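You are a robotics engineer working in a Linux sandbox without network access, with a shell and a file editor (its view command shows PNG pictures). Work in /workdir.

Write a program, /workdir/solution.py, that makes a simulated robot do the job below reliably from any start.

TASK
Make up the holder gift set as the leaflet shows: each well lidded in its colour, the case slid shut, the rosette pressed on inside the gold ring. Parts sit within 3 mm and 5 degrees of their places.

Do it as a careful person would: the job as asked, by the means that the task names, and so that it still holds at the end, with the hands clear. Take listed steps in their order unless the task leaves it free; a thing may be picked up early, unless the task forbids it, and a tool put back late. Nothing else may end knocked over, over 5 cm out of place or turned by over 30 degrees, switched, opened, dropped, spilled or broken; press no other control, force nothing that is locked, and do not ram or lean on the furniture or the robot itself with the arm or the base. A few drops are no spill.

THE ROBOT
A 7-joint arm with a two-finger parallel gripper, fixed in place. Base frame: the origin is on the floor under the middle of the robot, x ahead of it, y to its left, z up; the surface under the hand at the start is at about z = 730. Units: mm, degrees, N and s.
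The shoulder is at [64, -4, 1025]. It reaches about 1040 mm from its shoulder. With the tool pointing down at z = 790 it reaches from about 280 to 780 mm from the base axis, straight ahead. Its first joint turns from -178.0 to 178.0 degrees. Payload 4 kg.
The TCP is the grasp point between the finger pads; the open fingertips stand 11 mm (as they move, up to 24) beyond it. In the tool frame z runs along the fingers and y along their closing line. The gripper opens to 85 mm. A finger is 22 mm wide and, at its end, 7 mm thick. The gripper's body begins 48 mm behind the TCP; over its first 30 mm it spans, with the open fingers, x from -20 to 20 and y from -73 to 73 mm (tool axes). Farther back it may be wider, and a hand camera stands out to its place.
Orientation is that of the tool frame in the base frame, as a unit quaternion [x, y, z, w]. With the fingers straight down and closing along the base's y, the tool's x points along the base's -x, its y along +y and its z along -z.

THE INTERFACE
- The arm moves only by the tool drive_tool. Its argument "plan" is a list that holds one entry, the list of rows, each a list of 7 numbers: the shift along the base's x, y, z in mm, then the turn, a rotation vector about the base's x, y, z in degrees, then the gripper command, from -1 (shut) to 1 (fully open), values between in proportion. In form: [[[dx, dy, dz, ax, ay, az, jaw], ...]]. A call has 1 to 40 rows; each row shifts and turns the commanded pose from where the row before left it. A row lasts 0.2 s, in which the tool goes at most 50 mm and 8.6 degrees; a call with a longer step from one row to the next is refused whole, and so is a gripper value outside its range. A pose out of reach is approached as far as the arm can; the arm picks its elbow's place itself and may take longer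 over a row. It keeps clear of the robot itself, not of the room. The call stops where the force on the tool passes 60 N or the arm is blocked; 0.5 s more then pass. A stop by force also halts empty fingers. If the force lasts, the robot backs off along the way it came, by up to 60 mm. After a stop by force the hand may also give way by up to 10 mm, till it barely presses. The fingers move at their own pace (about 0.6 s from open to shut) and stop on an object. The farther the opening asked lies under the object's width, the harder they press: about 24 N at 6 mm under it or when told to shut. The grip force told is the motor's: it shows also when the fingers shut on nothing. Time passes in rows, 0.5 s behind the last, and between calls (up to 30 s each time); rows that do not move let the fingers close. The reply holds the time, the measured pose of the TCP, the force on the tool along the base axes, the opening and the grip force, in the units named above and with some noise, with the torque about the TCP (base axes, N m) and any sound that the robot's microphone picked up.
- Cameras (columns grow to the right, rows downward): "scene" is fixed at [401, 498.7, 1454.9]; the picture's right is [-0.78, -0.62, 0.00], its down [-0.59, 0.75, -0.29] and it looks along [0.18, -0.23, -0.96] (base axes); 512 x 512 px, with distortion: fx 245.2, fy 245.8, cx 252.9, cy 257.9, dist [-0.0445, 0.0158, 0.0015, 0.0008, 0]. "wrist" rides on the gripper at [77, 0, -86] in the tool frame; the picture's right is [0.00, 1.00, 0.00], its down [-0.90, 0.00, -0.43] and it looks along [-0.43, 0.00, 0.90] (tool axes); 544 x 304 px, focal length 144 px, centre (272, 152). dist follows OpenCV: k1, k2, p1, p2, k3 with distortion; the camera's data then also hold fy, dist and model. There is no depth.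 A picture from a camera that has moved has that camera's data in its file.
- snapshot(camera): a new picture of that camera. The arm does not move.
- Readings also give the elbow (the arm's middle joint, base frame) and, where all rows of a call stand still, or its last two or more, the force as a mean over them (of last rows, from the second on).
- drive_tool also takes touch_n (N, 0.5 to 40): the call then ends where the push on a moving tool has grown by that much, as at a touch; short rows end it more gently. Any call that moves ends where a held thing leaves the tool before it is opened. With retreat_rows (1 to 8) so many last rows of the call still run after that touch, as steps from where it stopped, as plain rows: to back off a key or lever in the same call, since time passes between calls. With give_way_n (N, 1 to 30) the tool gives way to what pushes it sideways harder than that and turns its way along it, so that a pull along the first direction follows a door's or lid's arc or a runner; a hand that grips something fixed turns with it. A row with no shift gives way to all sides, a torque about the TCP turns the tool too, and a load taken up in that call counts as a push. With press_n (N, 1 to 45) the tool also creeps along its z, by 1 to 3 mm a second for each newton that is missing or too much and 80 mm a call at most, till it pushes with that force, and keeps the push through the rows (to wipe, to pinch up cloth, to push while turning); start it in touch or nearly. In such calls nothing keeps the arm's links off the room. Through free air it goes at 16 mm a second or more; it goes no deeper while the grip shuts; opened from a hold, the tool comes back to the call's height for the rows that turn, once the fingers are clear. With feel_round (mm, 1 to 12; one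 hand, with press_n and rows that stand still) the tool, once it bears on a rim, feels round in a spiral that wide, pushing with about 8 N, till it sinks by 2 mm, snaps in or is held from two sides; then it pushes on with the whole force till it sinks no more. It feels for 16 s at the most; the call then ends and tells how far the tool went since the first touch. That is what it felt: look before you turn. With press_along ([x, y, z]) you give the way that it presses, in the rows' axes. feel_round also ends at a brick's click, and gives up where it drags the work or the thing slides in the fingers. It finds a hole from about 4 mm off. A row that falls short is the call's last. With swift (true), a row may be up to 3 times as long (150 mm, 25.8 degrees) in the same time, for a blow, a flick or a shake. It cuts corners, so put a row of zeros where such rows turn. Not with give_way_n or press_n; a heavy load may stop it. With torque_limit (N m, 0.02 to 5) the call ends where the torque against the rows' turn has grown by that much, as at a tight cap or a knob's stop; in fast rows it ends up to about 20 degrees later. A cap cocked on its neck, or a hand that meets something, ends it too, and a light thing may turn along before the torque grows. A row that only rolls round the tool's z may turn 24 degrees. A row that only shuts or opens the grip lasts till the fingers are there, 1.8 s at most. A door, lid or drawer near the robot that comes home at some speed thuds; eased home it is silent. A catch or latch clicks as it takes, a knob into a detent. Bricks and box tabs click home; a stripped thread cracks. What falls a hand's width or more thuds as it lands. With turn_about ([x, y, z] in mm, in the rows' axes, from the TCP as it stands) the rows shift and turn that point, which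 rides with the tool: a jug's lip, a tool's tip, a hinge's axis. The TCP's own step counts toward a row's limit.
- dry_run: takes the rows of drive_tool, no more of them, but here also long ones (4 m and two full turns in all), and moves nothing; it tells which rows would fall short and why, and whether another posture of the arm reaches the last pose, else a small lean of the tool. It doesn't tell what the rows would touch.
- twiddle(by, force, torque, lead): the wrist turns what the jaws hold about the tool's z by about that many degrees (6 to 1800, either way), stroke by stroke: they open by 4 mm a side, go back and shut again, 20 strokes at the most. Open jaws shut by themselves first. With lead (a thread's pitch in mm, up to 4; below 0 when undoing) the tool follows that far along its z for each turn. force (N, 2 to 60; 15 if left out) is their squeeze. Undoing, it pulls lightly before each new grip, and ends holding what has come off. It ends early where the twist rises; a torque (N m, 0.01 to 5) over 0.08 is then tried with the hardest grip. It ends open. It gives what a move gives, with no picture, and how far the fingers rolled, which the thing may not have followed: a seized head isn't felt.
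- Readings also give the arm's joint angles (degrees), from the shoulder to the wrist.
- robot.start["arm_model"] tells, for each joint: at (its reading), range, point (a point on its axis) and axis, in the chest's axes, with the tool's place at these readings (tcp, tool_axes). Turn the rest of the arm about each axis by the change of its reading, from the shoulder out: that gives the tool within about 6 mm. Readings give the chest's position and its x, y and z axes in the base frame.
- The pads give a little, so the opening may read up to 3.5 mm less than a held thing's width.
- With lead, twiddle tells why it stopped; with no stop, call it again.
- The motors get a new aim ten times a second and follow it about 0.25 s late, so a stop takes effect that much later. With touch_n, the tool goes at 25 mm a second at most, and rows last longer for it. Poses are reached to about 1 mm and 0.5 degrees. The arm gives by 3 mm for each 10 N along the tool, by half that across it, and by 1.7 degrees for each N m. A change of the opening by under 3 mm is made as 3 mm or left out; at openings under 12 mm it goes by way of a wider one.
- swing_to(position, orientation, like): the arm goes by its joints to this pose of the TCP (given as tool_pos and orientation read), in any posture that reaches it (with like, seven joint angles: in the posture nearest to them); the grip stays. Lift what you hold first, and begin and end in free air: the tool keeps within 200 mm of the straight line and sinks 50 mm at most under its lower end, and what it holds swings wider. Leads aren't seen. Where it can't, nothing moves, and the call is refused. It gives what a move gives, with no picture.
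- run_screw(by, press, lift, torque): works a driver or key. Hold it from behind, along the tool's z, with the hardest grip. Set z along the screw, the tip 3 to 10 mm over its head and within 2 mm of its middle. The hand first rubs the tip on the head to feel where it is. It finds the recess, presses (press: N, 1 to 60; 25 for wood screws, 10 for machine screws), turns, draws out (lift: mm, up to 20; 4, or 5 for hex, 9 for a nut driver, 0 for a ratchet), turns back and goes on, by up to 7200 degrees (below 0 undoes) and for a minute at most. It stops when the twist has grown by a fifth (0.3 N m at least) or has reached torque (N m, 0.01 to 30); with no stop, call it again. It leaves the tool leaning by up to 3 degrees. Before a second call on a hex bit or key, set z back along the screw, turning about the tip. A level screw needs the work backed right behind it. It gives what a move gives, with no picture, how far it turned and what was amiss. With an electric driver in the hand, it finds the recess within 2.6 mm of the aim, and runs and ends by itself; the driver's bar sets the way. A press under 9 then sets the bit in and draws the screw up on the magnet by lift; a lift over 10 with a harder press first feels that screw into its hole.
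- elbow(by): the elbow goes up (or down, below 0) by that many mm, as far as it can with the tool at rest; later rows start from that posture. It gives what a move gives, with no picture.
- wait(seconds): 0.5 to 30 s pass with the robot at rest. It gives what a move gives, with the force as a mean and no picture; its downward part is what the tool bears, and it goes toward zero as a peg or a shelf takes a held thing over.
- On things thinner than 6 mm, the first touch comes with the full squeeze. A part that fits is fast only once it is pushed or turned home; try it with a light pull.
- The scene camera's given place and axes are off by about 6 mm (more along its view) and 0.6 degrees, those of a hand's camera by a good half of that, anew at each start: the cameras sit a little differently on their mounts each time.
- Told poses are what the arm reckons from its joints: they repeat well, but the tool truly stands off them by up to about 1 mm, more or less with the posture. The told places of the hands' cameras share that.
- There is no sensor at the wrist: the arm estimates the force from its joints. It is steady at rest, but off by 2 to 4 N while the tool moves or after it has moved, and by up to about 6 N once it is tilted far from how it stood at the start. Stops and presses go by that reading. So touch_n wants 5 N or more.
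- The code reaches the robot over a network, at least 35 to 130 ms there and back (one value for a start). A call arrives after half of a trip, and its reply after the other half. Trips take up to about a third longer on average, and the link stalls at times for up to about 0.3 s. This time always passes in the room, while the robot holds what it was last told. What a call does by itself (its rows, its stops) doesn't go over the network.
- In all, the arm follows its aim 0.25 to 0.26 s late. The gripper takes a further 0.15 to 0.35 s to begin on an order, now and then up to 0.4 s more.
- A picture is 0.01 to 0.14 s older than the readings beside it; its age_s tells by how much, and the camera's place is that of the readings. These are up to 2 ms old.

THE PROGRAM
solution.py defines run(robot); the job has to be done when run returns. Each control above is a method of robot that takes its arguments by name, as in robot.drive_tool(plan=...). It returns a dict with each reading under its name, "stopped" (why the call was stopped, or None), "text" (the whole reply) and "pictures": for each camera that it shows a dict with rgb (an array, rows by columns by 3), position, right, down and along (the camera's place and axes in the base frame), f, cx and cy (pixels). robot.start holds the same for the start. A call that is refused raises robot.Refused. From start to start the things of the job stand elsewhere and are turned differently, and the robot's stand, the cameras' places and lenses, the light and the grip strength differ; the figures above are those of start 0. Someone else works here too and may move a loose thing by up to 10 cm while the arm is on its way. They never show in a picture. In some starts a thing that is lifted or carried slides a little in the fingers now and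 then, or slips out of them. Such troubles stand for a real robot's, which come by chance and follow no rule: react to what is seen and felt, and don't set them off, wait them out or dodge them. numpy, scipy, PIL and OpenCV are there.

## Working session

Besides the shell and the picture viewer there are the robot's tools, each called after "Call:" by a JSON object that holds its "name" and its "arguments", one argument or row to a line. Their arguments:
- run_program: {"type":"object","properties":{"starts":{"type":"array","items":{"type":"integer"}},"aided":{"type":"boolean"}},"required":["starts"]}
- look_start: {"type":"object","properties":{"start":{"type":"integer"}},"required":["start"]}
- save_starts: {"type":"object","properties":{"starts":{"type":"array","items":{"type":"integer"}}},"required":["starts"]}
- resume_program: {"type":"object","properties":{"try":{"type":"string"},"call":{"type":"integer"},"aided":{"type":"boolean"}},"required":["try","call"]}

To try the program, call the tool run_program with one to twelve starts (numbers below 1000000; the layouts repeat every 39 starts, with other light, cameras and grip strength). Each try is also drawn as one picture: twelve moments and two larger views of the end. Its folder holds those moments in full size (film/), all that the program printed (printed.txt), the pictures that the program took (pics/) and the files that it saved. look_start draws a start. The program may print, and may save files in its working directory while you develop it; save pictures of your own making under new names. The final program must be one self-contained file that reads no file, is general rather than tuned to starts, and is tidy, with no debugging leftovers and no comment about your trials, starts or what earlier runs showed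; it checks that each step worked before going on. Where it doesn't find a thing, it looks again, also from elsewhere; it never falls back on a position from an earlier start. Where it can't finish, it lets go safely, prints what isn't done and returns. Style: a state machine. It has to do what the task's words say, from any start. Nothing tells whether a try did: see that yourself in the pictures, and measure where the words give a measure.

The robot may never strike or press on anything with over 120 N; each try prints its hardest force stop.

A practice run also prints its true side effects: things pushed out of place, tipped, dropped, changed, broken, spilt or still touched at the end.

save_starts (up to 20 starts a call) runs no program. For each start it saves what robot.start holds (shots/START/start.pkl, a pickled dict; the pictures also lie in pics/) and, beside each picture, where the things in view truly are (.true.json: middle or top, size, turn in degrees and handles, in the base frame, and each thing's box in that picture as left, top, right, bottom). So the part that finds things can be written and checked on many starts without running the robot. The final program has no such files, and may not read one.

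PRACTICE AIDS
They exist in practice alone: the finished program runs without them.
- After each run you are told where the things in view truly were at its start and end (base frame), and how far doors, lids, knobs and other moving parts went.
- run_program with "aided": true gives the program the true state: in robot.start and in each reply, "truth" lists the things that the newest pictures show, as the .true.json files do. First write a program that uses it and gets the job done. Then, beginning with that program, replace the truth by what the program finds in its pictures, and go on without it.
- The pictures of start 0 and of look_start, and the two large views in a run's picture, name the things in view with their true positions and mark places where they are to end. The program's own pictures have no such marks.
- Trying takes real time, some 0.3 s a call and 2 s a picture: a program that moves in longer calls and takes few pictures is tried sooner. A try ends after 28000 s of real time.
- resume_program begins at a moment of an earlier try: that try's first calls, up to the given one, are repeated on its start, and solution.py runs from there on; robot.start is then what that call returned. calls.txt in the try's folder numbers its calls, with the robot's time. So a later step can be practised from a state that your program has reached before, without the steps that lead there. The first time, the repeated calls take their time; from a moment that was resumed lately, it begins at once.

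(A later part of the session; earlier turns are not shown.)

```bash
cd /workdir; cat src/a_head.py src/b_geom.py src/c_arm.py src/d_shapes.py
```

```text
"""Make up the holder gift set: blocks into the case, a lid on each well, cover slid shut, rosette on.

The program is a state machine (see Job).  Everything is located with the hand camera, by fitting
edge models of the parts to its pictures.  Units: mm, degrees, N.
"""
import functools
import itertools

import cv2
import numpy as np
from scipy.spatial.transform import Rotation

X, Y, Z = np.eye(3)

# Robot
SHOULDER = np.array([60.0, 0.0, 1025.0])
WRIST_TO_TCP = 309.5
REACH = 716.0                 # wrist centre from the shoulder, with the elbow still bent
INNER_RADIUS = 330.0          # paths keep this far from the first joint's axis
MAX_ROLL = 150.0              # of the hand from the arm's heading, to stay within the last joint's range
FULL_OPENING = 85.0
TABLE = 730.0

# The set.  The case's x points to its open end; the cover's x points to its lip, from the middle of the gold ring.
CASE_SIZE = (122.0, 65.1, 73.0)           # half length, half width, height
SILL, FELT, FLOOR = 61.6, 12.0, 6.3       # heights of the open end's wall, the insert and the pockets' floor
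POCKETS = (-70.1, 0.0, 70.1)
BLOCK_SIZE = (46.0, 22.5, 32.6)
WELL = 21.5                               # from the block's middle
PLUG, DISC, KNOB = 6.5, 9.5, 25.6         # heights on a knobbed lid
COVER_ENDS, PLATE = (-112.5, 121.7), 4.0
LIP = (110.1, 53.7, 15.1)                 # inner face, half length, height
ROSETTE_SIZE = (19.75, 21.0)              # middle to a side of its eight-sided foot, height


# ---------------------------------------------------------------- geometry

def wrap(angle, period=360.0):
    return (angle + period / 2) % period - period / 2


def turn(vector):
    return Rotation.from_rotvec(np.asarray(vector, float), degrees=True).as_matrix()


def turn_of(matrix):
    return Rotation.from_matrix(matrix).as_rotvec(degrees=True)


def heading(vector):
    return float(np.degrees(np.arctan2(vector[1], vector[0])))


def bearing(point):
    """Direction of a point as seen from the shoulder."""
    return heading(point - SHOULDER)


def gap(a, b):
    """Level distance between two points."""
    return float(np.linalg.norm((a - b)[:2]))


class Pose:
    """A rigid placement: position p and axes R."""

    def __init__(self, p=(0, 0, 0), R=np.eye(3)):
        self.p = np.array(p, float)
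        self.R = np.array(R, float)

    def __matmul__(self, other):
        return Pose(self(other.p), self.R @ other.R)

    def __call__(self, points):
        return np.asarray(points, float) @ self.R.T + self.p

    def inverse(self):
        return Pose(-self.p @ self.R, self.R.T)

    def shifted(self, shift):
        return Pose(self.p + shift, self.R)

    def nudged(self, step):
        """Shifted by step[:3] and turned by step[3:], both in the pose's own axes."""
        return self @ Pose(step[:3], turn(step[3:6]))

    @property
    def yaw(self):
        return heading(self.R[:, 0])

    @property
    def tilt(self):
        return float(np.degrees(np.arccos(np.clip(self.R[2, 2], -1, 1))))

    def levelled(self, z=None):
        return flat(self.p[0], self.p[1], self.p[2] if z is None else z, self.yaw)


def flat(x, y, z, yaw=0.0):
    return Pose((x, y, z), turn(Z * yaw))


CAMERA = Pose((77.0, 0.0, -87.7), turn(Y * -25.5) @ turn(Z * 90))     # in the tool frame


def hand_axes(yaw, pitch=0.0, lean=0.0):
    """Fingers down, camera on the side `yaw`; pitch tips the fingers that way, lean tips them along the jaws."""
    return turn(Z * yaw) @ turn(Y * -pitch) @ turn(X * (180 + lean))


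def stretch(hand):
    """Distance of the wrist centre from the shoulder."""
    return float(np.linalg.norm(hand(Z * -WRIST_TO_TCP) - SHOULDER))


def roll_of(hand):
    return wrap(hand.yaw - bearing(hand.p))


def within_reach(hand):
    """The pose, drawn level toward the shoulder as far as the arm's length demands."""
    arm = hand(Z * -WRIST_TO_TCP) - SHOULDER
    level = np.hypot(arm[0], arm[1])
    excess = level - np.sqrt((REACH + 4) ** 2 - arm[2] ** 2)
    return hand.shifted(-max(excess, 0) / level * arm * (1, 1, 0))


# ---------------------------------------------------------------- arm

class Arm:
    """Moves the hand.  `pose` is where it last read; `aim` is the commanded pose, from which rows count."""

    def __init__(self, robot):
        self.robot = robot
        self.jaw = 1.0
        self.note(robot.start)

    def note(self, reply):
        self.aim = self.pose = Pose(reply["tool_pos"], Rotation.from_quat(reply["orientation"]).as_matrix())
        self.opening, self.squeeze = reply["gripper_width"], reply["grasp_force"]
        self.force = np.array(reply["wrist_force"])
        return not reply["stopped"]

    def drive(self, rows, **options):
        """Rows of shift and turn.  False if the arm was stopped."""
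        aim = self.aim
        for row in rows:
            aim = Pose(aim.p + row[:3], turn(row[3:]) @ aim.R)
        done = self.note(self.robot.drive_tool(plan=[[[*map(float, row), self.jaw] for row in rows]], **options))
        miss = aim.inverse() @ self.pose
        if done and "press_n" not in options and np.linalg.norm(miss.p) < 2.5:
            self.aim = aim.nudged(0.3 * np.r_[miss.p, turn_of(miss.R)])
        return done

    def follow(self, poses, **options):
        """One row to each pose.  False if the arm was stopped or fell short."""
        for first in range(0, len(poses), 40):
            batch = poses[first:first + 40]
            rows = [[*(b.p - a.p), *turn_of(b.R @ a.R.T)] for a, b in zip([self.aim] + batch, batch)]
            if not self.drive(rows, **options):
                return False
            miss = self.pose.inverse() @ batch[-1]
            if np.linalg.norm(miss.p) > 9 or np.linalg.norm(turn_of(miss.R)) > 4:
                return False
        return True

    @staticmethod
    def path(start, goal, step, spin):
        """Poses from start to goal.  The hand rolls the way that its last joint allows, and a level load stays level."""
        yaws = [bearing(pose.p) + roll_of(pose) for pose in (start, goal)]
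        first, last = (turn(Z * -pose.yaw) @ pose.R for pose in (start, goal))
        tipping = turn_of(last @ first.T)
        inner = min(INNER_RADIUS, gap(start.p, SHOULDER), gap(goal.p, SHOULDER)) if gap(start.p, goal.p) > 250 else 0

        def at(share):
            p = start.p + share * (goal.p - start.p)
            p[:2] = SHOULDER[:2] + (p - SHOULDER)[:2] * max(1, inner / gap(p, SHOULDER))
            return within_reach(Pose(p, turn(Z * np.interp(share, (0, 1), yaws)) @ turn(share * tipping) @ first))

        shares = np.linspace(0, 1, 21)
        poses = [at(share) for share in shares]
        effort = np.cumsum([0] + [max(np.linalg.norm(b.p - a.p) / step, np.linalg.norm(turn_of(b.R @ a.R.T)) / spin, 1e-6)
                                  for a, b in zip(poses, poses[1:])])
        count = int(np.ceil(effort[-1]))
        levels = np.cumsum([0.35] + [1] * count + [0.35] if count > 2 else [1] * count)
        return [at(share) for share in np.interp(levels / levels[-1] * effort[-1], effort, shares)]

    def move(self, *goals, step=36.0, spin=7.0, **options):
        poses, start = [], self.aim
        for goal in goals:
            poses += self.path(start, goal, step, spin)
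            start = goal
        return self.follow(poses, **options)

    def shift(self, vector, step=20.0, **options):
        """A straight move without any turn."""
        count = int(np.clip(np.ceil(np.linalg.norm(vector) / step), 1, 40))
        return self.drive([[*np.divide(vector, count), 0, 0, 0]] * count, **options)

    def set_jaws(self, opening):
        """The opening that the next rows ask for."""
        self.jaw = float(np.clip(2 * opening / FULL_OPENING - 1, -1, 1))

    def grip(self, opening):
        self.set_jaws(opening)
        return self.drive(np.zeros((4, 6)))

    def press(self, force, rows, **options):
        """Push straight down with a steady force."""
        return self.drive(np.zeros((rows, 6)), press_n=force, press_along=[0, 0, -1], **options)

    def stir(self, radius, force):
        """Push down lightly while going round a small circle."""
        spots = [np.zeros(3)] + [turn(Z * angle) @ (X * radius) for angle in range(0, 361, 45)] + [np.zeros(3)] * 2
        return self.drive([[*step, 0, 0, 0] for step in np.diff(spots, axis=0)], press_n=force, press_along=[0, 0, -1])

    def unwind(self, goal):
        """Go to a pose with the elbow up and the last joint in the middle of its range."""
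        posture = [bearing(goal.p), 25.0, 0.0, 85.0, 0.0, 70.0, 0.0]
        try:
            self.note(self.robot.swing_to(position=goal.p.tolist(), like=posture,
                                          orientation=Rotation.from_matrix(goal.R).as_quat().tolist()))
        except self.robot.Refused:
            self.move(goal)


# ---------------------------------------------------------------- shapes

class Box:
    """A block of material, for tests of clearance and of what hides what."""

    def __init__(self, pose, half):
        self.pose, self.half = pose, np.array(half, float)

    @classmethod
    def between(cls, low, high):
        return cls(Pose(np.add(low, high) / 2), np.abs(np.subtract(high, low)) / 2)

    @classmethod
    def link(cls, start, end, thickness, width):
        """A link of the gripper between two points (y, z) of the tool frame."""
        span = np.subtract(end, start)
        pose = Pose((0, *np.add(start, end) / 2), turn(X * heading(span)))
        return cls(pose, (width / 2, np.linalg.norm(span) / 2, thickness / 2))

    def placed(self, pose):
        return type(self)(pose @ self.pose, self.half)

    def lattice(self, spacing=np.inf):
        """Points on the faces; by default the corners."""
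        axes = [np.linspace(-1, 1, 2 + int(2 * half / spacing)) for half in self.half]
        points = np.array(list(itertools.product(*axes)))
        return self.pose(points[np.abs(points).max(1) == 1] * self.half)

    def distance(self, points):
        excess = np.abs(self.pose.inverse()(points)) - self.half
        return np.linalg.norm(np.maximum(excess, 0), axis=1) + np.minimum(excess.max(1), 0)

    def hides(self, points, eye):
        local = self.pose.inverse()
        points = local(points)
        rays = local(eye) - points + 1e-9
        low, high = (0.5 - self.half - points) / rays, (self.half - 0.5 - points) / rays
        return np.maximum(np.minimum(low, high).max(1), 0) < np.minimum(np.maximum(low, high).min(1), 1)


class Drum(Box):
    """The upright cylinder inside a box."""

    def distance(self, points):
        points = self.pose.inverse()(points)
        excess = np.c_[np.hypot(points[:, 0], points[:, 1]) - self.half[0], np.abs(points[:, 2]) - self.half[2]]
        return np.linalg.norm(np.maximum(excess, 0), axis=1) + np.minimum(excess.max(1), 0)


def fingertip(opening):
    """How far the fingertips stand beyond the TCP."""
    return np.sqrt(57.0 ** 2 - (opening / 2 - 6) ** 2) - 32.7


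def fingers(opening):
    tip, inner, links = fingertip(opening), opening / 2, []
    for side in (-1, 1):
        joint = (side * (inner + 24), tip - 52)
        links += [Box.link((side * (inner + 3.75), tip), (side * (inner + 3.75), tip - 38), 7.5, 22),
                  Box.link((side * (inner + 5), tip - 38), joint, 10, 27),
                  Box.link((side * (inner + 7.7), tip - 41), (side * 12.7, -77), 12, 39),
                  Box.link(joint, (side * 60, -78), 14, 27)]
    return links


HAND_BODY = [Box.between((-20, -30, -78), (20, 30, -48)), Box.between((-38, -45, -230), (38, 45, -78)),
             Box.between((50, -21, -115), (100, 21, -75))]

# Colour weights that rise on going into a surface.
WARM, RED, GREEN, OCHRE = (1, 0, -1), (1, -1, 0), (-1, 1, 0), (0, 1, -1)
YELLOW, BRIGHT, WHITE, NOT_RED = (0.5, 0.5, -1), (0.4, 0.4, 0.2), (0, 0.3, 0.7), (-0.3, 1, -0.3)


class Outline:
    """Points along a thing's edges.  Across an edge, toward `inward`, the colour measure `tint` rises.

    An edge with `side` 1 or -1 counts only while the camera is, or is not, on its inward side.
    """

    FIELDS = ("point", "along", "inward", "tint", "side")

    def __init__(self, point, along, inward, tint, side=0):
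        self.point = np.array(point, float)
        self.along, self.inward, self.tint = (np.broadcast_to(v, self.point.shape) for v in (along, inward, tint))
        self.side = np.broadcast_to(side, len(self.point))

    @classmethod
    def line(cls, start, end, inward, tint, spacing=7.0, side=0):
        span = np.subtract(end, start)
        length = np.linalg.norm(span)
        steps = np.linspace(3, length - 3, 2 + int((length - 6) / spacing))
        return cls(start + np.outer(steps, span / length), span / length, inward, tint, side)

    @classmethod
    def ring(cls, centre, radius, sense, tint, count, side=0):
        """sense 1: the measure is higher inside."""
        outward = np.array([turn(Z * 360 * k / count)[:, 0] for k in range(count)])
        return cls(centre + radius * outward, np.cross(Z, outward), -sense * outward, tint, side)

    @classmethod
    def join(cls, pieces):
        return cls(*(np.concatenate([getattr(piece, field) for piece in pieces]) for field in cls.FIELDS))

    def placed(self, pose):
        return Outline(pose(self.point), self.along @ pose.R.T, self.inward @ pose.R.T, self.tint, self.side)


class Kind:
    """A sort of thing: its edges, its material, and the plain top face by which it is searched for."""

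    def __init__(self, name, face, details, solids, period, rest=0.0, in_hand=None):
        self.name, self.solids, self.period = name, solids, period
        self.face = Outline.join(face)
        self.outline = Outline.join(face + details)
        self.in_hand = in_hand or self.outline         # the edges that show well under the hand
        self.rest = TABLE + rest          # height of its origin when it stands on the table


def case_kind():
    (a, b, top), face, details, solids = CASE_SIZE, [], [], []
    x, y = a - 9.0, b - 9.7
    for s in (-1, 1):
        face += [Outline.line((-a, s * b, top), (a, s * b, top), -s * Y, WARM),
                 Outline.line((-x, s * y, top), (a, s * y, top), s * Y, OCHRE)]
        details.append(Outline.line((a, s * b, top), (a, s * y, top), -X, WARM))
        solids.append(Box.between((-a, s * y, 0), (a, s * b, top)))
        for centre, (z, side) in itertools.product(POCKETS, ((FELT + 0.5, -1), (FLOOR + 1, 1))):
            details += [Outline.line((centre + s * 23.6, -47.3, z), (centre + s * 23.6, 47.3, z), -s * X, NOT_RED, 9, side),
                        Outline.line((centre - 23.6, s * 47.3, z), (centre + 23.6, s * 47.3, z), -s * Y, NOT_RED, 9, side)]
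    for s, z, edges in ((-1, top, face), (1, SILL, details)):
        edges += [Outline.line((s * a, -y, z), (s * a, y, z), -s * X, WARM, 5),
                  Outline.line((s * x, -y, z), (s * x, y, z), s * X, OCHRE, 5)]
        solids.append(Box.between((s * x, -y, 0), (s * a, y, z)))
    return Kind("case", face, details, solids, 360)


def block_kind():
    (a, b, top), face = BLOCK_SIZE, []
    for s in (-1, 1):
        face += [Outline.line((-a, s * b, top), (a, s * b, top), -s * Y, BRIGHT),
                 Outline.line((s * a, -b, top), (s * a, b, top), -s * X, BRIGHT),
                 Outline.ring((s * WELL, 0, top), 19.5, -1, BRIGHT, 24)]
    return Kind("block", face, [], [Box.between((-a, -b, 0), (a, b, top))], 180)


def lid_kind(name, tint):
    face = [Outline.ring((0, 0, DISC), 20.8, 1, tint, 60, side=1), Outline.ring((0, 0, PLUG), 20.8, 1, tint, 60, side=-1)]
    solids = [Drum.between((-7, -7, DISC), (7, 7, KNOB)), Drum.between((-21, -21, 0), (21, 21, DISC))]
    return Kind(name, face, [Outline.ring((0, 0, KNOB), 5.3, 1, BRIGHT, 24)], solids, 0,
                in_hand=Outline.ring((0, 0, DISC), 20.8, 1, tint, 150))


PETALS = [flat(x, y, 0, yaw) for x in (-88, -66, -44, 44, 66, 88) for y in (-33, -11, 11, 33) for yaw in (45, 135, 225, 315)]


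def cover_kind():
    (front, back), b, (lip, lip_b, lip_top) = COVER_ENDS, 59.7, LIP
    face = [Outline.line((front, 5 - b, 0), (front, b - 5, 0), X, WARM, 5),
            Outline.line((lip, -lip_b, lip_top), (lip, lip_b, lip_top), X, RED),
            Outline.line((back, -lip_b, lip_top), (back, lip_b, lip_top), -X, RED)]
    details = []
    for s in (-1, 1):
        face.append(Outline.line((front + 6, s * b, 0), (back, s * b, 0), -s * Y, WARM))
        details.append(Outline.line((lip, s * lip_b, lip_top), (back, s * lip_b, lip_top), -s * Y, RED, 3))
    petal = Outline([(6.5, -2, 0), (6.5, 2, 0)], X, [-Y, Y], WARM)
    details += [petal.placed(pose) for pose in PETALS]
    solids = [Box.between((lip, -lip_b, 0), (back, lip_b, lip_top)), Box.between((front, -b, -PLATE), (back, b, 0))]
    return Kind("cover", face, details, solids, 360, rest=16.0)


def rosette_kind():
    face = [Outline.ring((0, 0, 7), 20, 1, WARM, 32)]
    return Kind("rosette", face, [], [Drum.between((-22, -22, 0), (22, 22, ROSETTE_SIZE[1]))], 45)


def leaflet_kind():
    """A sheet on a stand; its origin is the middle of its foot, and it leans back along y."""
    face = [Outline.line((-210, 0, 0), (210, 0, 0), Y, WHITE)]
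    details = [Outline.line((s * 210, 0, 0), SHEET((s * 210, 297, 0)), -s * X, WHITE) for s in (-1, 1)]
    return Kind("leaflet", face, details, [Box.between((-212, 0, -30), (212, 297, 0)).placed(SHEET)], 360)


SHEET = Pose(R=turn(X * 63))
CASE, BLOCK, COVER, ROSETTE, LEAFLET = case_kind(), block_kind(), cover_kind(), rosette_kind(), leaflet_kind()
EDGE = Kind("table edge", [Outline.line((-130, 0, 0), (130, 0, 0), Y, BRIGHT, 4)], [], [], 360)
CASE_BULK = Box.between((-CASE_SIZE[0], -CASE_SIZE[1], 0), CASE_SIZE)
LIDS = {"red": lid_kind("red lid", RED), "yellow": lid_kind("yellow lid", YELLOW), "green": lid_kind("green lid", GREEN)}


class Thing:
    def __init__(self, kind, pose, score=1.0):
        self.kind, self.pose, self.score = kind, pose, score

    @property
    def solids(self):
        return [solid.placed(self.pose) for solid in self.kind.solids]

    def turned(self, yaw):
        return Thing(self.kind, self.pose @ flat(0, 0, 0, yaw), self.score)
```

```bash
cd /workdir; cat src/e_sight.py src/f_find.py
```

```text
# ---------------------------------------------------------------- sight

class Eye:
    """What has been learnt about the hand camera: how it sits on its mount, and the table's colour."""

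    def __init__(self):
        self.mount = np.zeros(6)
        self.grey = None


class View:
    """One picture of the hand camera, in units of the table's colour."""

    def __init__(self, picture, eye, opening, margin=4):
        axes = np.array([picture["right"], picture["down"], picture["along"]], float).T
        self.told = Pose(picture["position"], Rotation.from_matrix(axes).as_matrix())
        self.hand = self.told @ CAMERA.inverse()
        self.eye, self.f = eye, picture["f"]
        self.centre = np.array([picture["cx"], picture["cy"]]) - 0.5
        self.clear = np.zeros(picture["rgb"].shape[:2], np.uint8)
        self.clear[3:-30, 3:-3] = 1
        for link in fingers(opening) + HAND_BODY[:1]:
            self.block_out(link.placed(self.hand), margin)
        rgb = picture["rgb"].astype(np.float32)
        self.grey = self.table_colour(rgb) if eye.grey is None else eye.grey
        self.image = rgb / self.grey

    @property
    def camera(self):
        return self.told.nudged(self.eye.mount)

    def table_colour(self, rgb):
        """The commonest plain colour on the upper half of the picture."""
        pixels = rgb[:len(rgb) // 2:3, ::3].reshape(-1, 3)
        colour = np.median(pixels, axis=0)
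        for spread in (0.3, 0.2, 0.12):
            near = np.abs(pixels / np.maximum(colour, 1) - 1).max(1) < spread
            colour = np.median(pixels[near], axis=0) if near.any() else colour
        return np.maximum(colour, 1)

    def pixels(self, local):
        """Where points given in the camera's frame show."""
        return self.f * local[..., :2] / np.maximum(local[..., 2:], 1.0) + self.centre

    def project(self, points):
        return self.pixels(self.camera.inverse()(points))

    def block_out(self, solid, margin):
        corners = self.camera.inverse()(solid.lattice(10))
        corners = corners[corners[:, 2] > 15]
        if len(corners):
            hull = cv2.convexHull(self.pixels(corners).round().astype(np.int32))
            cv2.fillConvexPoly(self.clear, hull, 0)
            cv2.polylines(self.clear, [hull], True, 0, 2 * margin)

    def shows(self, pixels):
        size = np.array(self.clear.shape[::-1]) - 1
        columns, rows = np.moveaxis(np.clip(pixels.round(), 0, size).astype(int), -1, 0)
        return self.clear[rows, columns] > 0

    def sample(self, pixels):
        pixels = np.clip(pixels, -9, 9999).astype(np.float32)
        return cv2.remap(self.image, pixels[..., 0], pixels[..., 1], cv2.INTER_CUBIC, borderMode=cv2.BORDER_REPLICATE)

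    def sees(self, points, blockers=()):
        seen = self.shows(self.project(points))
        for solid in blockers:
            seen &= ~solid.hides(points, self.camera.p)
        return seen

    def colours(self, points, blockers=()):
        """The colours at those of the points that are in view."""
        return self.sample(self.project(points)[None])[0][self.sees(points, blockers)]

    def plan(self, frame, radius, cell, blockers=()):
        """The picture laid onto the plane z = 0 of a frame (rows along y), and where it holds."""
        steps = np.arange(-int(radius / cell), int(radius / cell) + 1) * cell
        points = frame(np.stack([*np.meshgrid(steps, steps), np.zeros((len(steps),) * 2)], -1))
        return self.sample(self.project(points)), self.sees(points.reshape(-1, 3), blockers).reshape(points.shape[:2]), steps

    def edges(self, outline, local, solids, reach):
        """Look for the outline's edges, within `reach` pixels of where the pose `local` (camera frame) puts them.

        Gives the points' numbers, the pixels found, the directions across, and how many points were in view.
        """
        eye = local.inverse().p
        points = local(outline.point)
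        pixels = self.pixels(points)
        along, inward = (self.pixels(points + 0.2 * way @ local.R.T) - pixels for way in (outline.along, outline.inward))
        along /= np.linalg.norm(along, axis=1, keepdims=True) + 1e-9
        across = along[:, ::-1] * (-1, 1)
        width = (inward * across).sum(1)
        across *= np.sign(width)[:, None]
        seen = (points[:, 2] > 20) & self.shows(pixels) & (np.abs(width) > 0.03)
        seen &= outline.side * ((eye - outline.point) * outline.inward).sum(1) >= 0
        for solid in solids:
            seen &= ~solid.hides(outline.point, eye)

        steps = np.arange(-reach - 1.5, reach + 1.6, 0.5)
        line = pixels[:, None] + steps[:, None] * across[:, None]
        profile = sum(self.sample(line + k * along[:, None]) for k in (-1, 0, 1)) / 3
        profile = (profile * outline.tint[:, None]).sum(2)
        slope = (profile[:, 4:] + profile[:, 3:-1] - profile[:, 1:-3] - profile[:, :-4]) / 3
        before, peak, after, steps = slope[:, :-2], slope[:, 1:-1], slope[:, 2:], steps[3:-3]
        merit = np.where((peak >= before) & (peak > after) & (peak > 0.04), peak * np.exp(-0.8 * (steps / reach) ** 2), 0)
        numbers = np.flatnonzero(seen & (merit.max(1) > 0))
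        best = numbers, merit[numbers].argmax(1)
        offset = steps[best[1]] + 0.25 * (before[best] - after[best]) / (before[best] + after[best] - 2 * peak[best])
        return numbers, pixels[numbers] + offset[:, None] * across[numbers], across[numbers], int(seen.sum())


def fit_edges(views, outline, solids, place, spread, reaches):
    """Find x such that the outline, at place(x, k) in the camera frame of view k, lies on the pictures' edges.

    `spread` tells how far each entry of x may be from zero.  Also gives the share of edge points that agree.
    """
    spread = np.array(spread, float)
    free = np.flatnonzero(spread)
    x = np.zeros(len(spread))

    def misses(x):
        return np.concatenate([((view.pixels(place(x, k)(outline.point[numbers])) - pixels) * across).sum(1)
                               for k, (view, (numbers, pixels, across, _)) in enumerate(zip(views, found))])

    for reach in reaches:
        found = [view.edges(outline, place(x, k), solids, reach) for k, view in enumerate(views)]
        miss = misses(x)
        if len(miss) < 10:
            return x, 0.0
        slopes = np.array([misses(x + 0.01 * np.eye(len(x))[k]) - miss for k in free]).T / 0.01
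        prior, step = 0.5 / spread[free] ** 2, np.zeros(len(free))
        for tolerance in (0.6 * reach, 0.3 * reach, 0.2 * reach, 0.2 * reach):
            weighted = slopes.T / (1 + ((miss + slopes @ step) / tolerance) ** 2)
            step = -np.linalg.solve(weighted @ slopes + np.diag(prior), weighted @ miss + prior * x[free])
        x[free] += step
    in_view = sum(count for *_, count in found)
    return x, float((np.abs(misses(x)) < 0.8).sum() / max(in_view, 0.25 * len(outline.point)))


def refine(thing, views, spread, reaches=(4, 3, 2, 2), blockers=(), outline=None, pivot=None):
    """The thing with its pose fitted to the views; it may shift and turn by `spread` in the pivot's axes."""
    pivot = pivot or thing.pose
    rest = pivot.inverse() @ thing.pose
    cameras = [view.camera.inverse() for view in views]
    solids = thing.kind.solids + [solid.placed(thing.pose.inverse()) for solid in blockers]
    x, score = fit_edges(views, outline or thing.kind.outline, solids,
                         lambda x, k: cameras[k] @ pivot.nudged(x) @ rest, spread, reaches)
    return Thing(thing.kind, pivot.nudged(x) @ rest, score)


def calibrate(case, views):
    """Fit the camera's mount and the case together, to views from different sides."""
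    def place(x, k):
        sway = np.r_[x[12 + 3 * k:15 + 3 * k], 0, 0, 0]
        return views[k].told.nudged(x[6:12] + sway).inverse() @ case.pose.nudged(x[:6])

    spread = [15, 15, 0, 0, 0, 3] + [3.0] * 3 + [0.4] * 3 + [0.4] * 3 * len(views)
    x, score = fit_edges(views, CASE.outline, CASE.solids, place, spread, (9, 7, 5, 4, 3, 2, 2, 2))
    return Thing(CASE, case.pose.nudged(x[:6]), score), x[6:12]


def search(view, kind, centre, radius, base, cell, count, least, blockers=()):
    """Level poses, with the origin at height `base`, at which the kind's top face shows best."""
    face = kind.face
    top = np.median(face.point[:, 2])
    frame = flat(centre[0], centre[1], base + top)
    size = int(np.linalg.norm(face.point[:, :2], axis=1).max() / cell) + 2
    image, clear, steps = view.plan(frame, radius + size * cell, cell, blockers)
    tints, groups = np.unique(face.tint, axis=0, return_inverse=True)
    slopes = []
    for tint in tints:
        measure = cv2.GaussianBlur(image @ tint.astype(np.float32), (0, 0), 0.9)
        slope = np.array(np.gradient(measure))[::-1]
        slopes.append(slope * clear / np.maximum(np.linalg.norm(slope, axis=0), 0.04))

    yaws = np.arange(0, kind.period or 1, max(4.0, 100.0 / size))
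    scores = np.zeros((len(yaws), *clear.shape), np.float32)
    for score, yaw in zip(scores, yaws):
        turned = face.placed(flat(0, 0, 0, yaw))
        columns, rows = (turned.point[:, :2] / cell).round().astype(int).T + size
        for group, axis in itertools.product(range(len(tints)), range(2)):
            kernel = np.zeros((2 * size + 1,) * 2, np.float32)
            np.add.at(kernel, (rows, columns), turned.inward[:, axis] * (groups.ravel() == group) / len(rows))
            score += cv2.filter2D(slopes[group][axis], -1, kernel, borderType=cv2.BORDER_CONSTANT)

    best = scores.max(0) * (np.hypot(*np.meshgrid(steps, steps)) <= radius)
    rows, columns = np.nonzero((best > least) & (best == cv2.dilate(best, np.ones((7, 7)))))
    order = np.argsort(-best[rows, columns])[:count]
    return [Thing(kind, flat(*frame((steps[c], steps[r], -top)), yaws[scores[:, r, c].argmax()]), best[r, c])
            for r, c in zip(rows[order], columns[order])]


# ---------------------------------------------------------------- finding things

def fretwork(cell):
    """How the cover's plate looks from above, roughly."""
    xs, ys = (np.arange(-int(half / cell), int(half / cell) + 1) * cell for half in (102, 48))
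    points = np.array([(x, y, 0) for y in ys for x in xs])
    holes = sum(np.exp(-(((petal.inverse()(points) - (6.5, 0, 0)) / (4.5, 2.6, 1)) ** 2).sum(1)) for petal in PETALS)
    return -holes.reshape(len(ys), len(xs)).astype(np.float32)


FRETWORK_CELL = 1.5
FRETWORK = fretwork(FRETWORK_CELL)


def match_fretwork(view, cover, slack):
    """The cover, slid in its own plane by up to `slack` to where the fretwork agrees best; scored by that."""
    image, clear, steps = view.plan(cover.pose, 102 + slack, FRETWORK_CELL)
    measure = image @ np.float32((0.8, 0.2, -0.7))
    margin = (len(steps) - len(FRETWORK)) // 2 - int(slack / FRETWORK_CELL)
    weight = clear.astype(np.float32)
    mean = cv2.GaussianBlur(measure * weight, (0, 0), 14) / (cv2.GaussianBlur(weight, (0, 0), 14) + 1e-3)
    scores = cv2.matchTemplate(((measure - mean) * weight)[margin:-margin], FRETWORK, cv2.TM_CCOEFF_NORMED)
    _, score, _, where = cv2.minMaxLoc(scores)
    shift = (where - (np.array(scores.shape[::-1]) - 1) / 2) * FRETWORK_CELL
    return Thing(COVER, cover.pose.nudged([*shift, 0, 0, 0, 0]), score)


def settle_cover(cover, view, blockers):
    """Fit a roughly known cover: by its rim, then by its fretwork, which also scores it."""
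    cover = refine(cover, [view], (15, 15, 6, 4, 4, 5), (7, 5, 4, 3), blockers, COVER.face)
    cover = match_fretwork(view, cover, 24)
    if cover.score > 0.12:
        cover = refine(cover, [view], (4, 4, 5, 3, 3, 2), (3, 2, 2, 1.5), blockers)
    return match_fretwork(view, cover, 0)


def lip_evidence(view, cover, blockers):
    """How well the rim, and the redder wood of the lip, agree with the cover lying this way round."""
    colours = view.colours(cover.pose([(LIP[0] + 5, y, LIP[2]) for y in range(-45, 46, 10)]), blockers)
    reddish = (colours[:, 1] < 0.72 * colours[:, 0]).sum() - 0.5 * len(colours)
    return reddish / 20 + refine(cover, [view], (0.1, 0, 0, 0, 0, 0), (2,), blockers, COVER.face).score


def find_covers(view, centre, radius, blockers):
    guesses = search(view, COVER, centre, radius, COVER.rest, 4.0, 5, 0.4, blockers)
    guesses += [guess.turned(180) for guess in guesses]
    best = max((settle_cover(guess, view, blockers) for guess in guesses), key=lambda cover: cover.score, default=None)
    if best is None or best.score < 0.5 or best.pose.tilt > 20 or abs(best.pose.p[2] - COVER.rest) > 22:
        return []
    return [max((best, best.turned(180)), key=lambda cover: lip_evidence(view, cover, blockers))]


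def rings(radii, z):
    return np.concatenate([Outline.ring((0, 0, z), radius, 1, BRIGHT, 20).point for radius in radii])


def shades(colours):
    """Hue (-180 to 180), saturation and value."""
    hsv = cv2.cvtColor(np.maximum(colours, 0).reshape(1, -1, 3), cv2.COLOR_RGB2HSV).reshape(colours.shape)
    return wrap(hsv[..., 0]), hsv[..., 1], hsv[..., 2]


def bare(colours):
    _, saturation, value = shades(colours)
    return (saturation < 0.15) & (value > 0.55) & (value < 1.2)


def stands_on_table(view, thing, radius, blockers):
    """Tells a thing from a printed picture of it."""
    colours = view.colours(thing.pose(rings((radius, radius + 6), 0)), blockers + thing.solids)
    return len(colours) >= 8 and bare(colours).mean() > 0.4


def round_kind(view, pose, blockers):
    """Which of the round things has the colours seen at this pose."""
    points = pose(rings((10, 13, 16), DISC))
    colours = view.colours(points, blockers)
    if len(colours) < 20:
        return None
    hue, saturation, value = shades(colours)
    roughness = np.median(np.abs(np.diff(value)) / np.maximum(value[1:] + value[:-1], 0.01) * 2)
    hue, saturation, value = np.median([hue, saturation, value], axis=1)
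    if -18 < hue < 12 and saturation > 0.4 and value > 0.6:
        return LIDS["red"]
    if 105 < hue < 165 and saturation > 0.24:
        return LIDS["green"]
    if 39 < hue < 62 and saturation > 0.5 and roughness < 0.075 and value > 0.8:
        return LIDS["yellow"]
    if 35.5 < hue < 50 and saturation > 0.45 and roughness > 0.085:
        return ROSETTE
    return None


def find_lids(view, centre, radius, blockers):
    lids = []
    for kind in LIDS.values():
        for guess in search(view, kind, centre, radius, TABLE, 2.0, 12, 0.55, blockers):
            lid = refine(guess, [view], (5, 5, 0, 0, 0, 0), (3, 2, 2), blockers, kind.face)
            if lid.score > 0.55 and round_kind(view, lid.pose, blockers + lid.solids[:1]) is kind:
                lids.append(lid)
    return [lid for lid in lids if stands_on_table(view, lid, 32, blockers)]


def centre_rosette(view, rosette):
    """Move the pose to the middle of the patch that differs in colour from what the rosette stands on."""
    pose = rosette.pose
    for _ in range(3):
        image, _, steps = view.plan(pose.shifted(Z * 7), 26, 0.5)
        x, y = np.meshgrid(steps, steps)
        distance = np.hypot(x, y)
        tone = image / np.maximum(image.sum(2, keepdims=True), 0.05)
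        contrast = np.linalg.norm(tone - np.median(tone[(distance > 24) & (distance < 26)], axis=0), axis=2)
        patch = (distance < 13) | (distance < 25.5) & (contrast > 0.5 * np.median(contrast[distance < 17]))
        pose = pose.nudged([x[patch].mean(), y[patch].mean(), 0, 0, 0, 0])
    return Thing(ROSETTE, pose, rosette.score)


def find_rosettes(view, centre, radius, blockers):
    guesses = search(view, ROSETTE, centre, radius, TABLE, 2.0, 12, 0.6, blockers)
    return [centre_rosette(view, guess) for guess in guesses
            if round_kind(view, guess.pose, blockers) is ROSETTE and stands_on_table(view, guess, 32, blockers)]


def find_blocks(view, centre, radius, blockers):
    blocks = [refine(guess, [view], (5, 5, 0, 0, 0, 5), (3, 2, 2), blockers)
              for guess in search(view, BLOCK, centre, radius, TABLE, 2.0, 6, 0.55, blockers)]
    return [block for block in blocks if block.score > 0.87 and stands_on_table(view, block, 58, blockers)]


def find_case(view):
    guesses = search(view, CASE, view.camera.p, 450, TABLE, 3.5, 3, 0.4)
    cases = [refine(guess, [view], (15, 15, 8, 0, 0, 5), (5, 4, 3, 2, 2)) for guess in guesses]
    for case in sorted(cases, key=lambda case: -case.score):
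        felt = view.colours(case.pose([(x, y, FELT) for x in (-35, 35) for y in range(-40, 41, 8)]), case.solids)
        if case.score > 0.45 and len(felt) >= 6 and np.mean(felt[:, 1] < 0.45 * felt[:, 0]) > 0.7:
            return Thing(CASE, case.pose.levelled(TABLE))
    return None


def find_leaflets(view, bench, blockers):
    """Sheets that stand behind the case and face the robot."""
    leaflets = []
    for guess in search(view, LEAFLET, view.camera.p, 650, TABLE, 6.0, 14, 0.6, blockers):
        local = bench.inverse() @ guess.pose
        paper = view.colours(guess.pose(SHEET([(x, 15, 0) for x in range(-200, 201, 10)])))
        table = view.colours(guess.pose([(x, -10, 0) for x in range(-200, 201, 10)]))
        if (abs(local.yaw) < 25 and CASE_SIZE[1] < local.p[1] < 350 and min(len(paper), len(table)) >= 10
                and bare(table).mean() > 0.5 and np.median(paper.min(1)) > 1.15 * np.median(table)):
            leaflets.append(refine(guess, [view], (40, 8, 0, 0, 0, 4), (8, 6, 4, 3, 2), blockers))
    return [leaflet for leaflet in leaflets if leaflet.score > 0.55]


def find_edge(view, bench):
    """The bench's frame, moved toward the robot as far as the clearest step from table to floor."""
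    image, clear, steps = view.plan(bench, 450, 3.0)
    slope = np.gradient(cv2.GaussianBlur(image.mean(2), (0, 0), 1.0), axis=0)
    steepness = [np.median(row[seen]) if seen.sum() > 60 and y < -CASE_SIZE[1] - 30 else 0 for row, seen, y in zip(slope, clear, steps)]
    return bench @ Pose(Y * steps[np.argmax(steepness)])


def distinct(things, apart):
    """Of things that lie closer than `apart`, only the best."""
    kept = []
    for thing in sorted(things, key=lambda thing: -thing.score):
        if all(gap(thing.pose.p, other.pose.p) > apart for other in kept):
            kept.append(thing)
    return kept


FINDERS = {BLOCK: find_blocks, COVER: find_covers, ROSETTE: find_rosettes, **dict.fromkeys(LIDS.values(), find_lids)}
```

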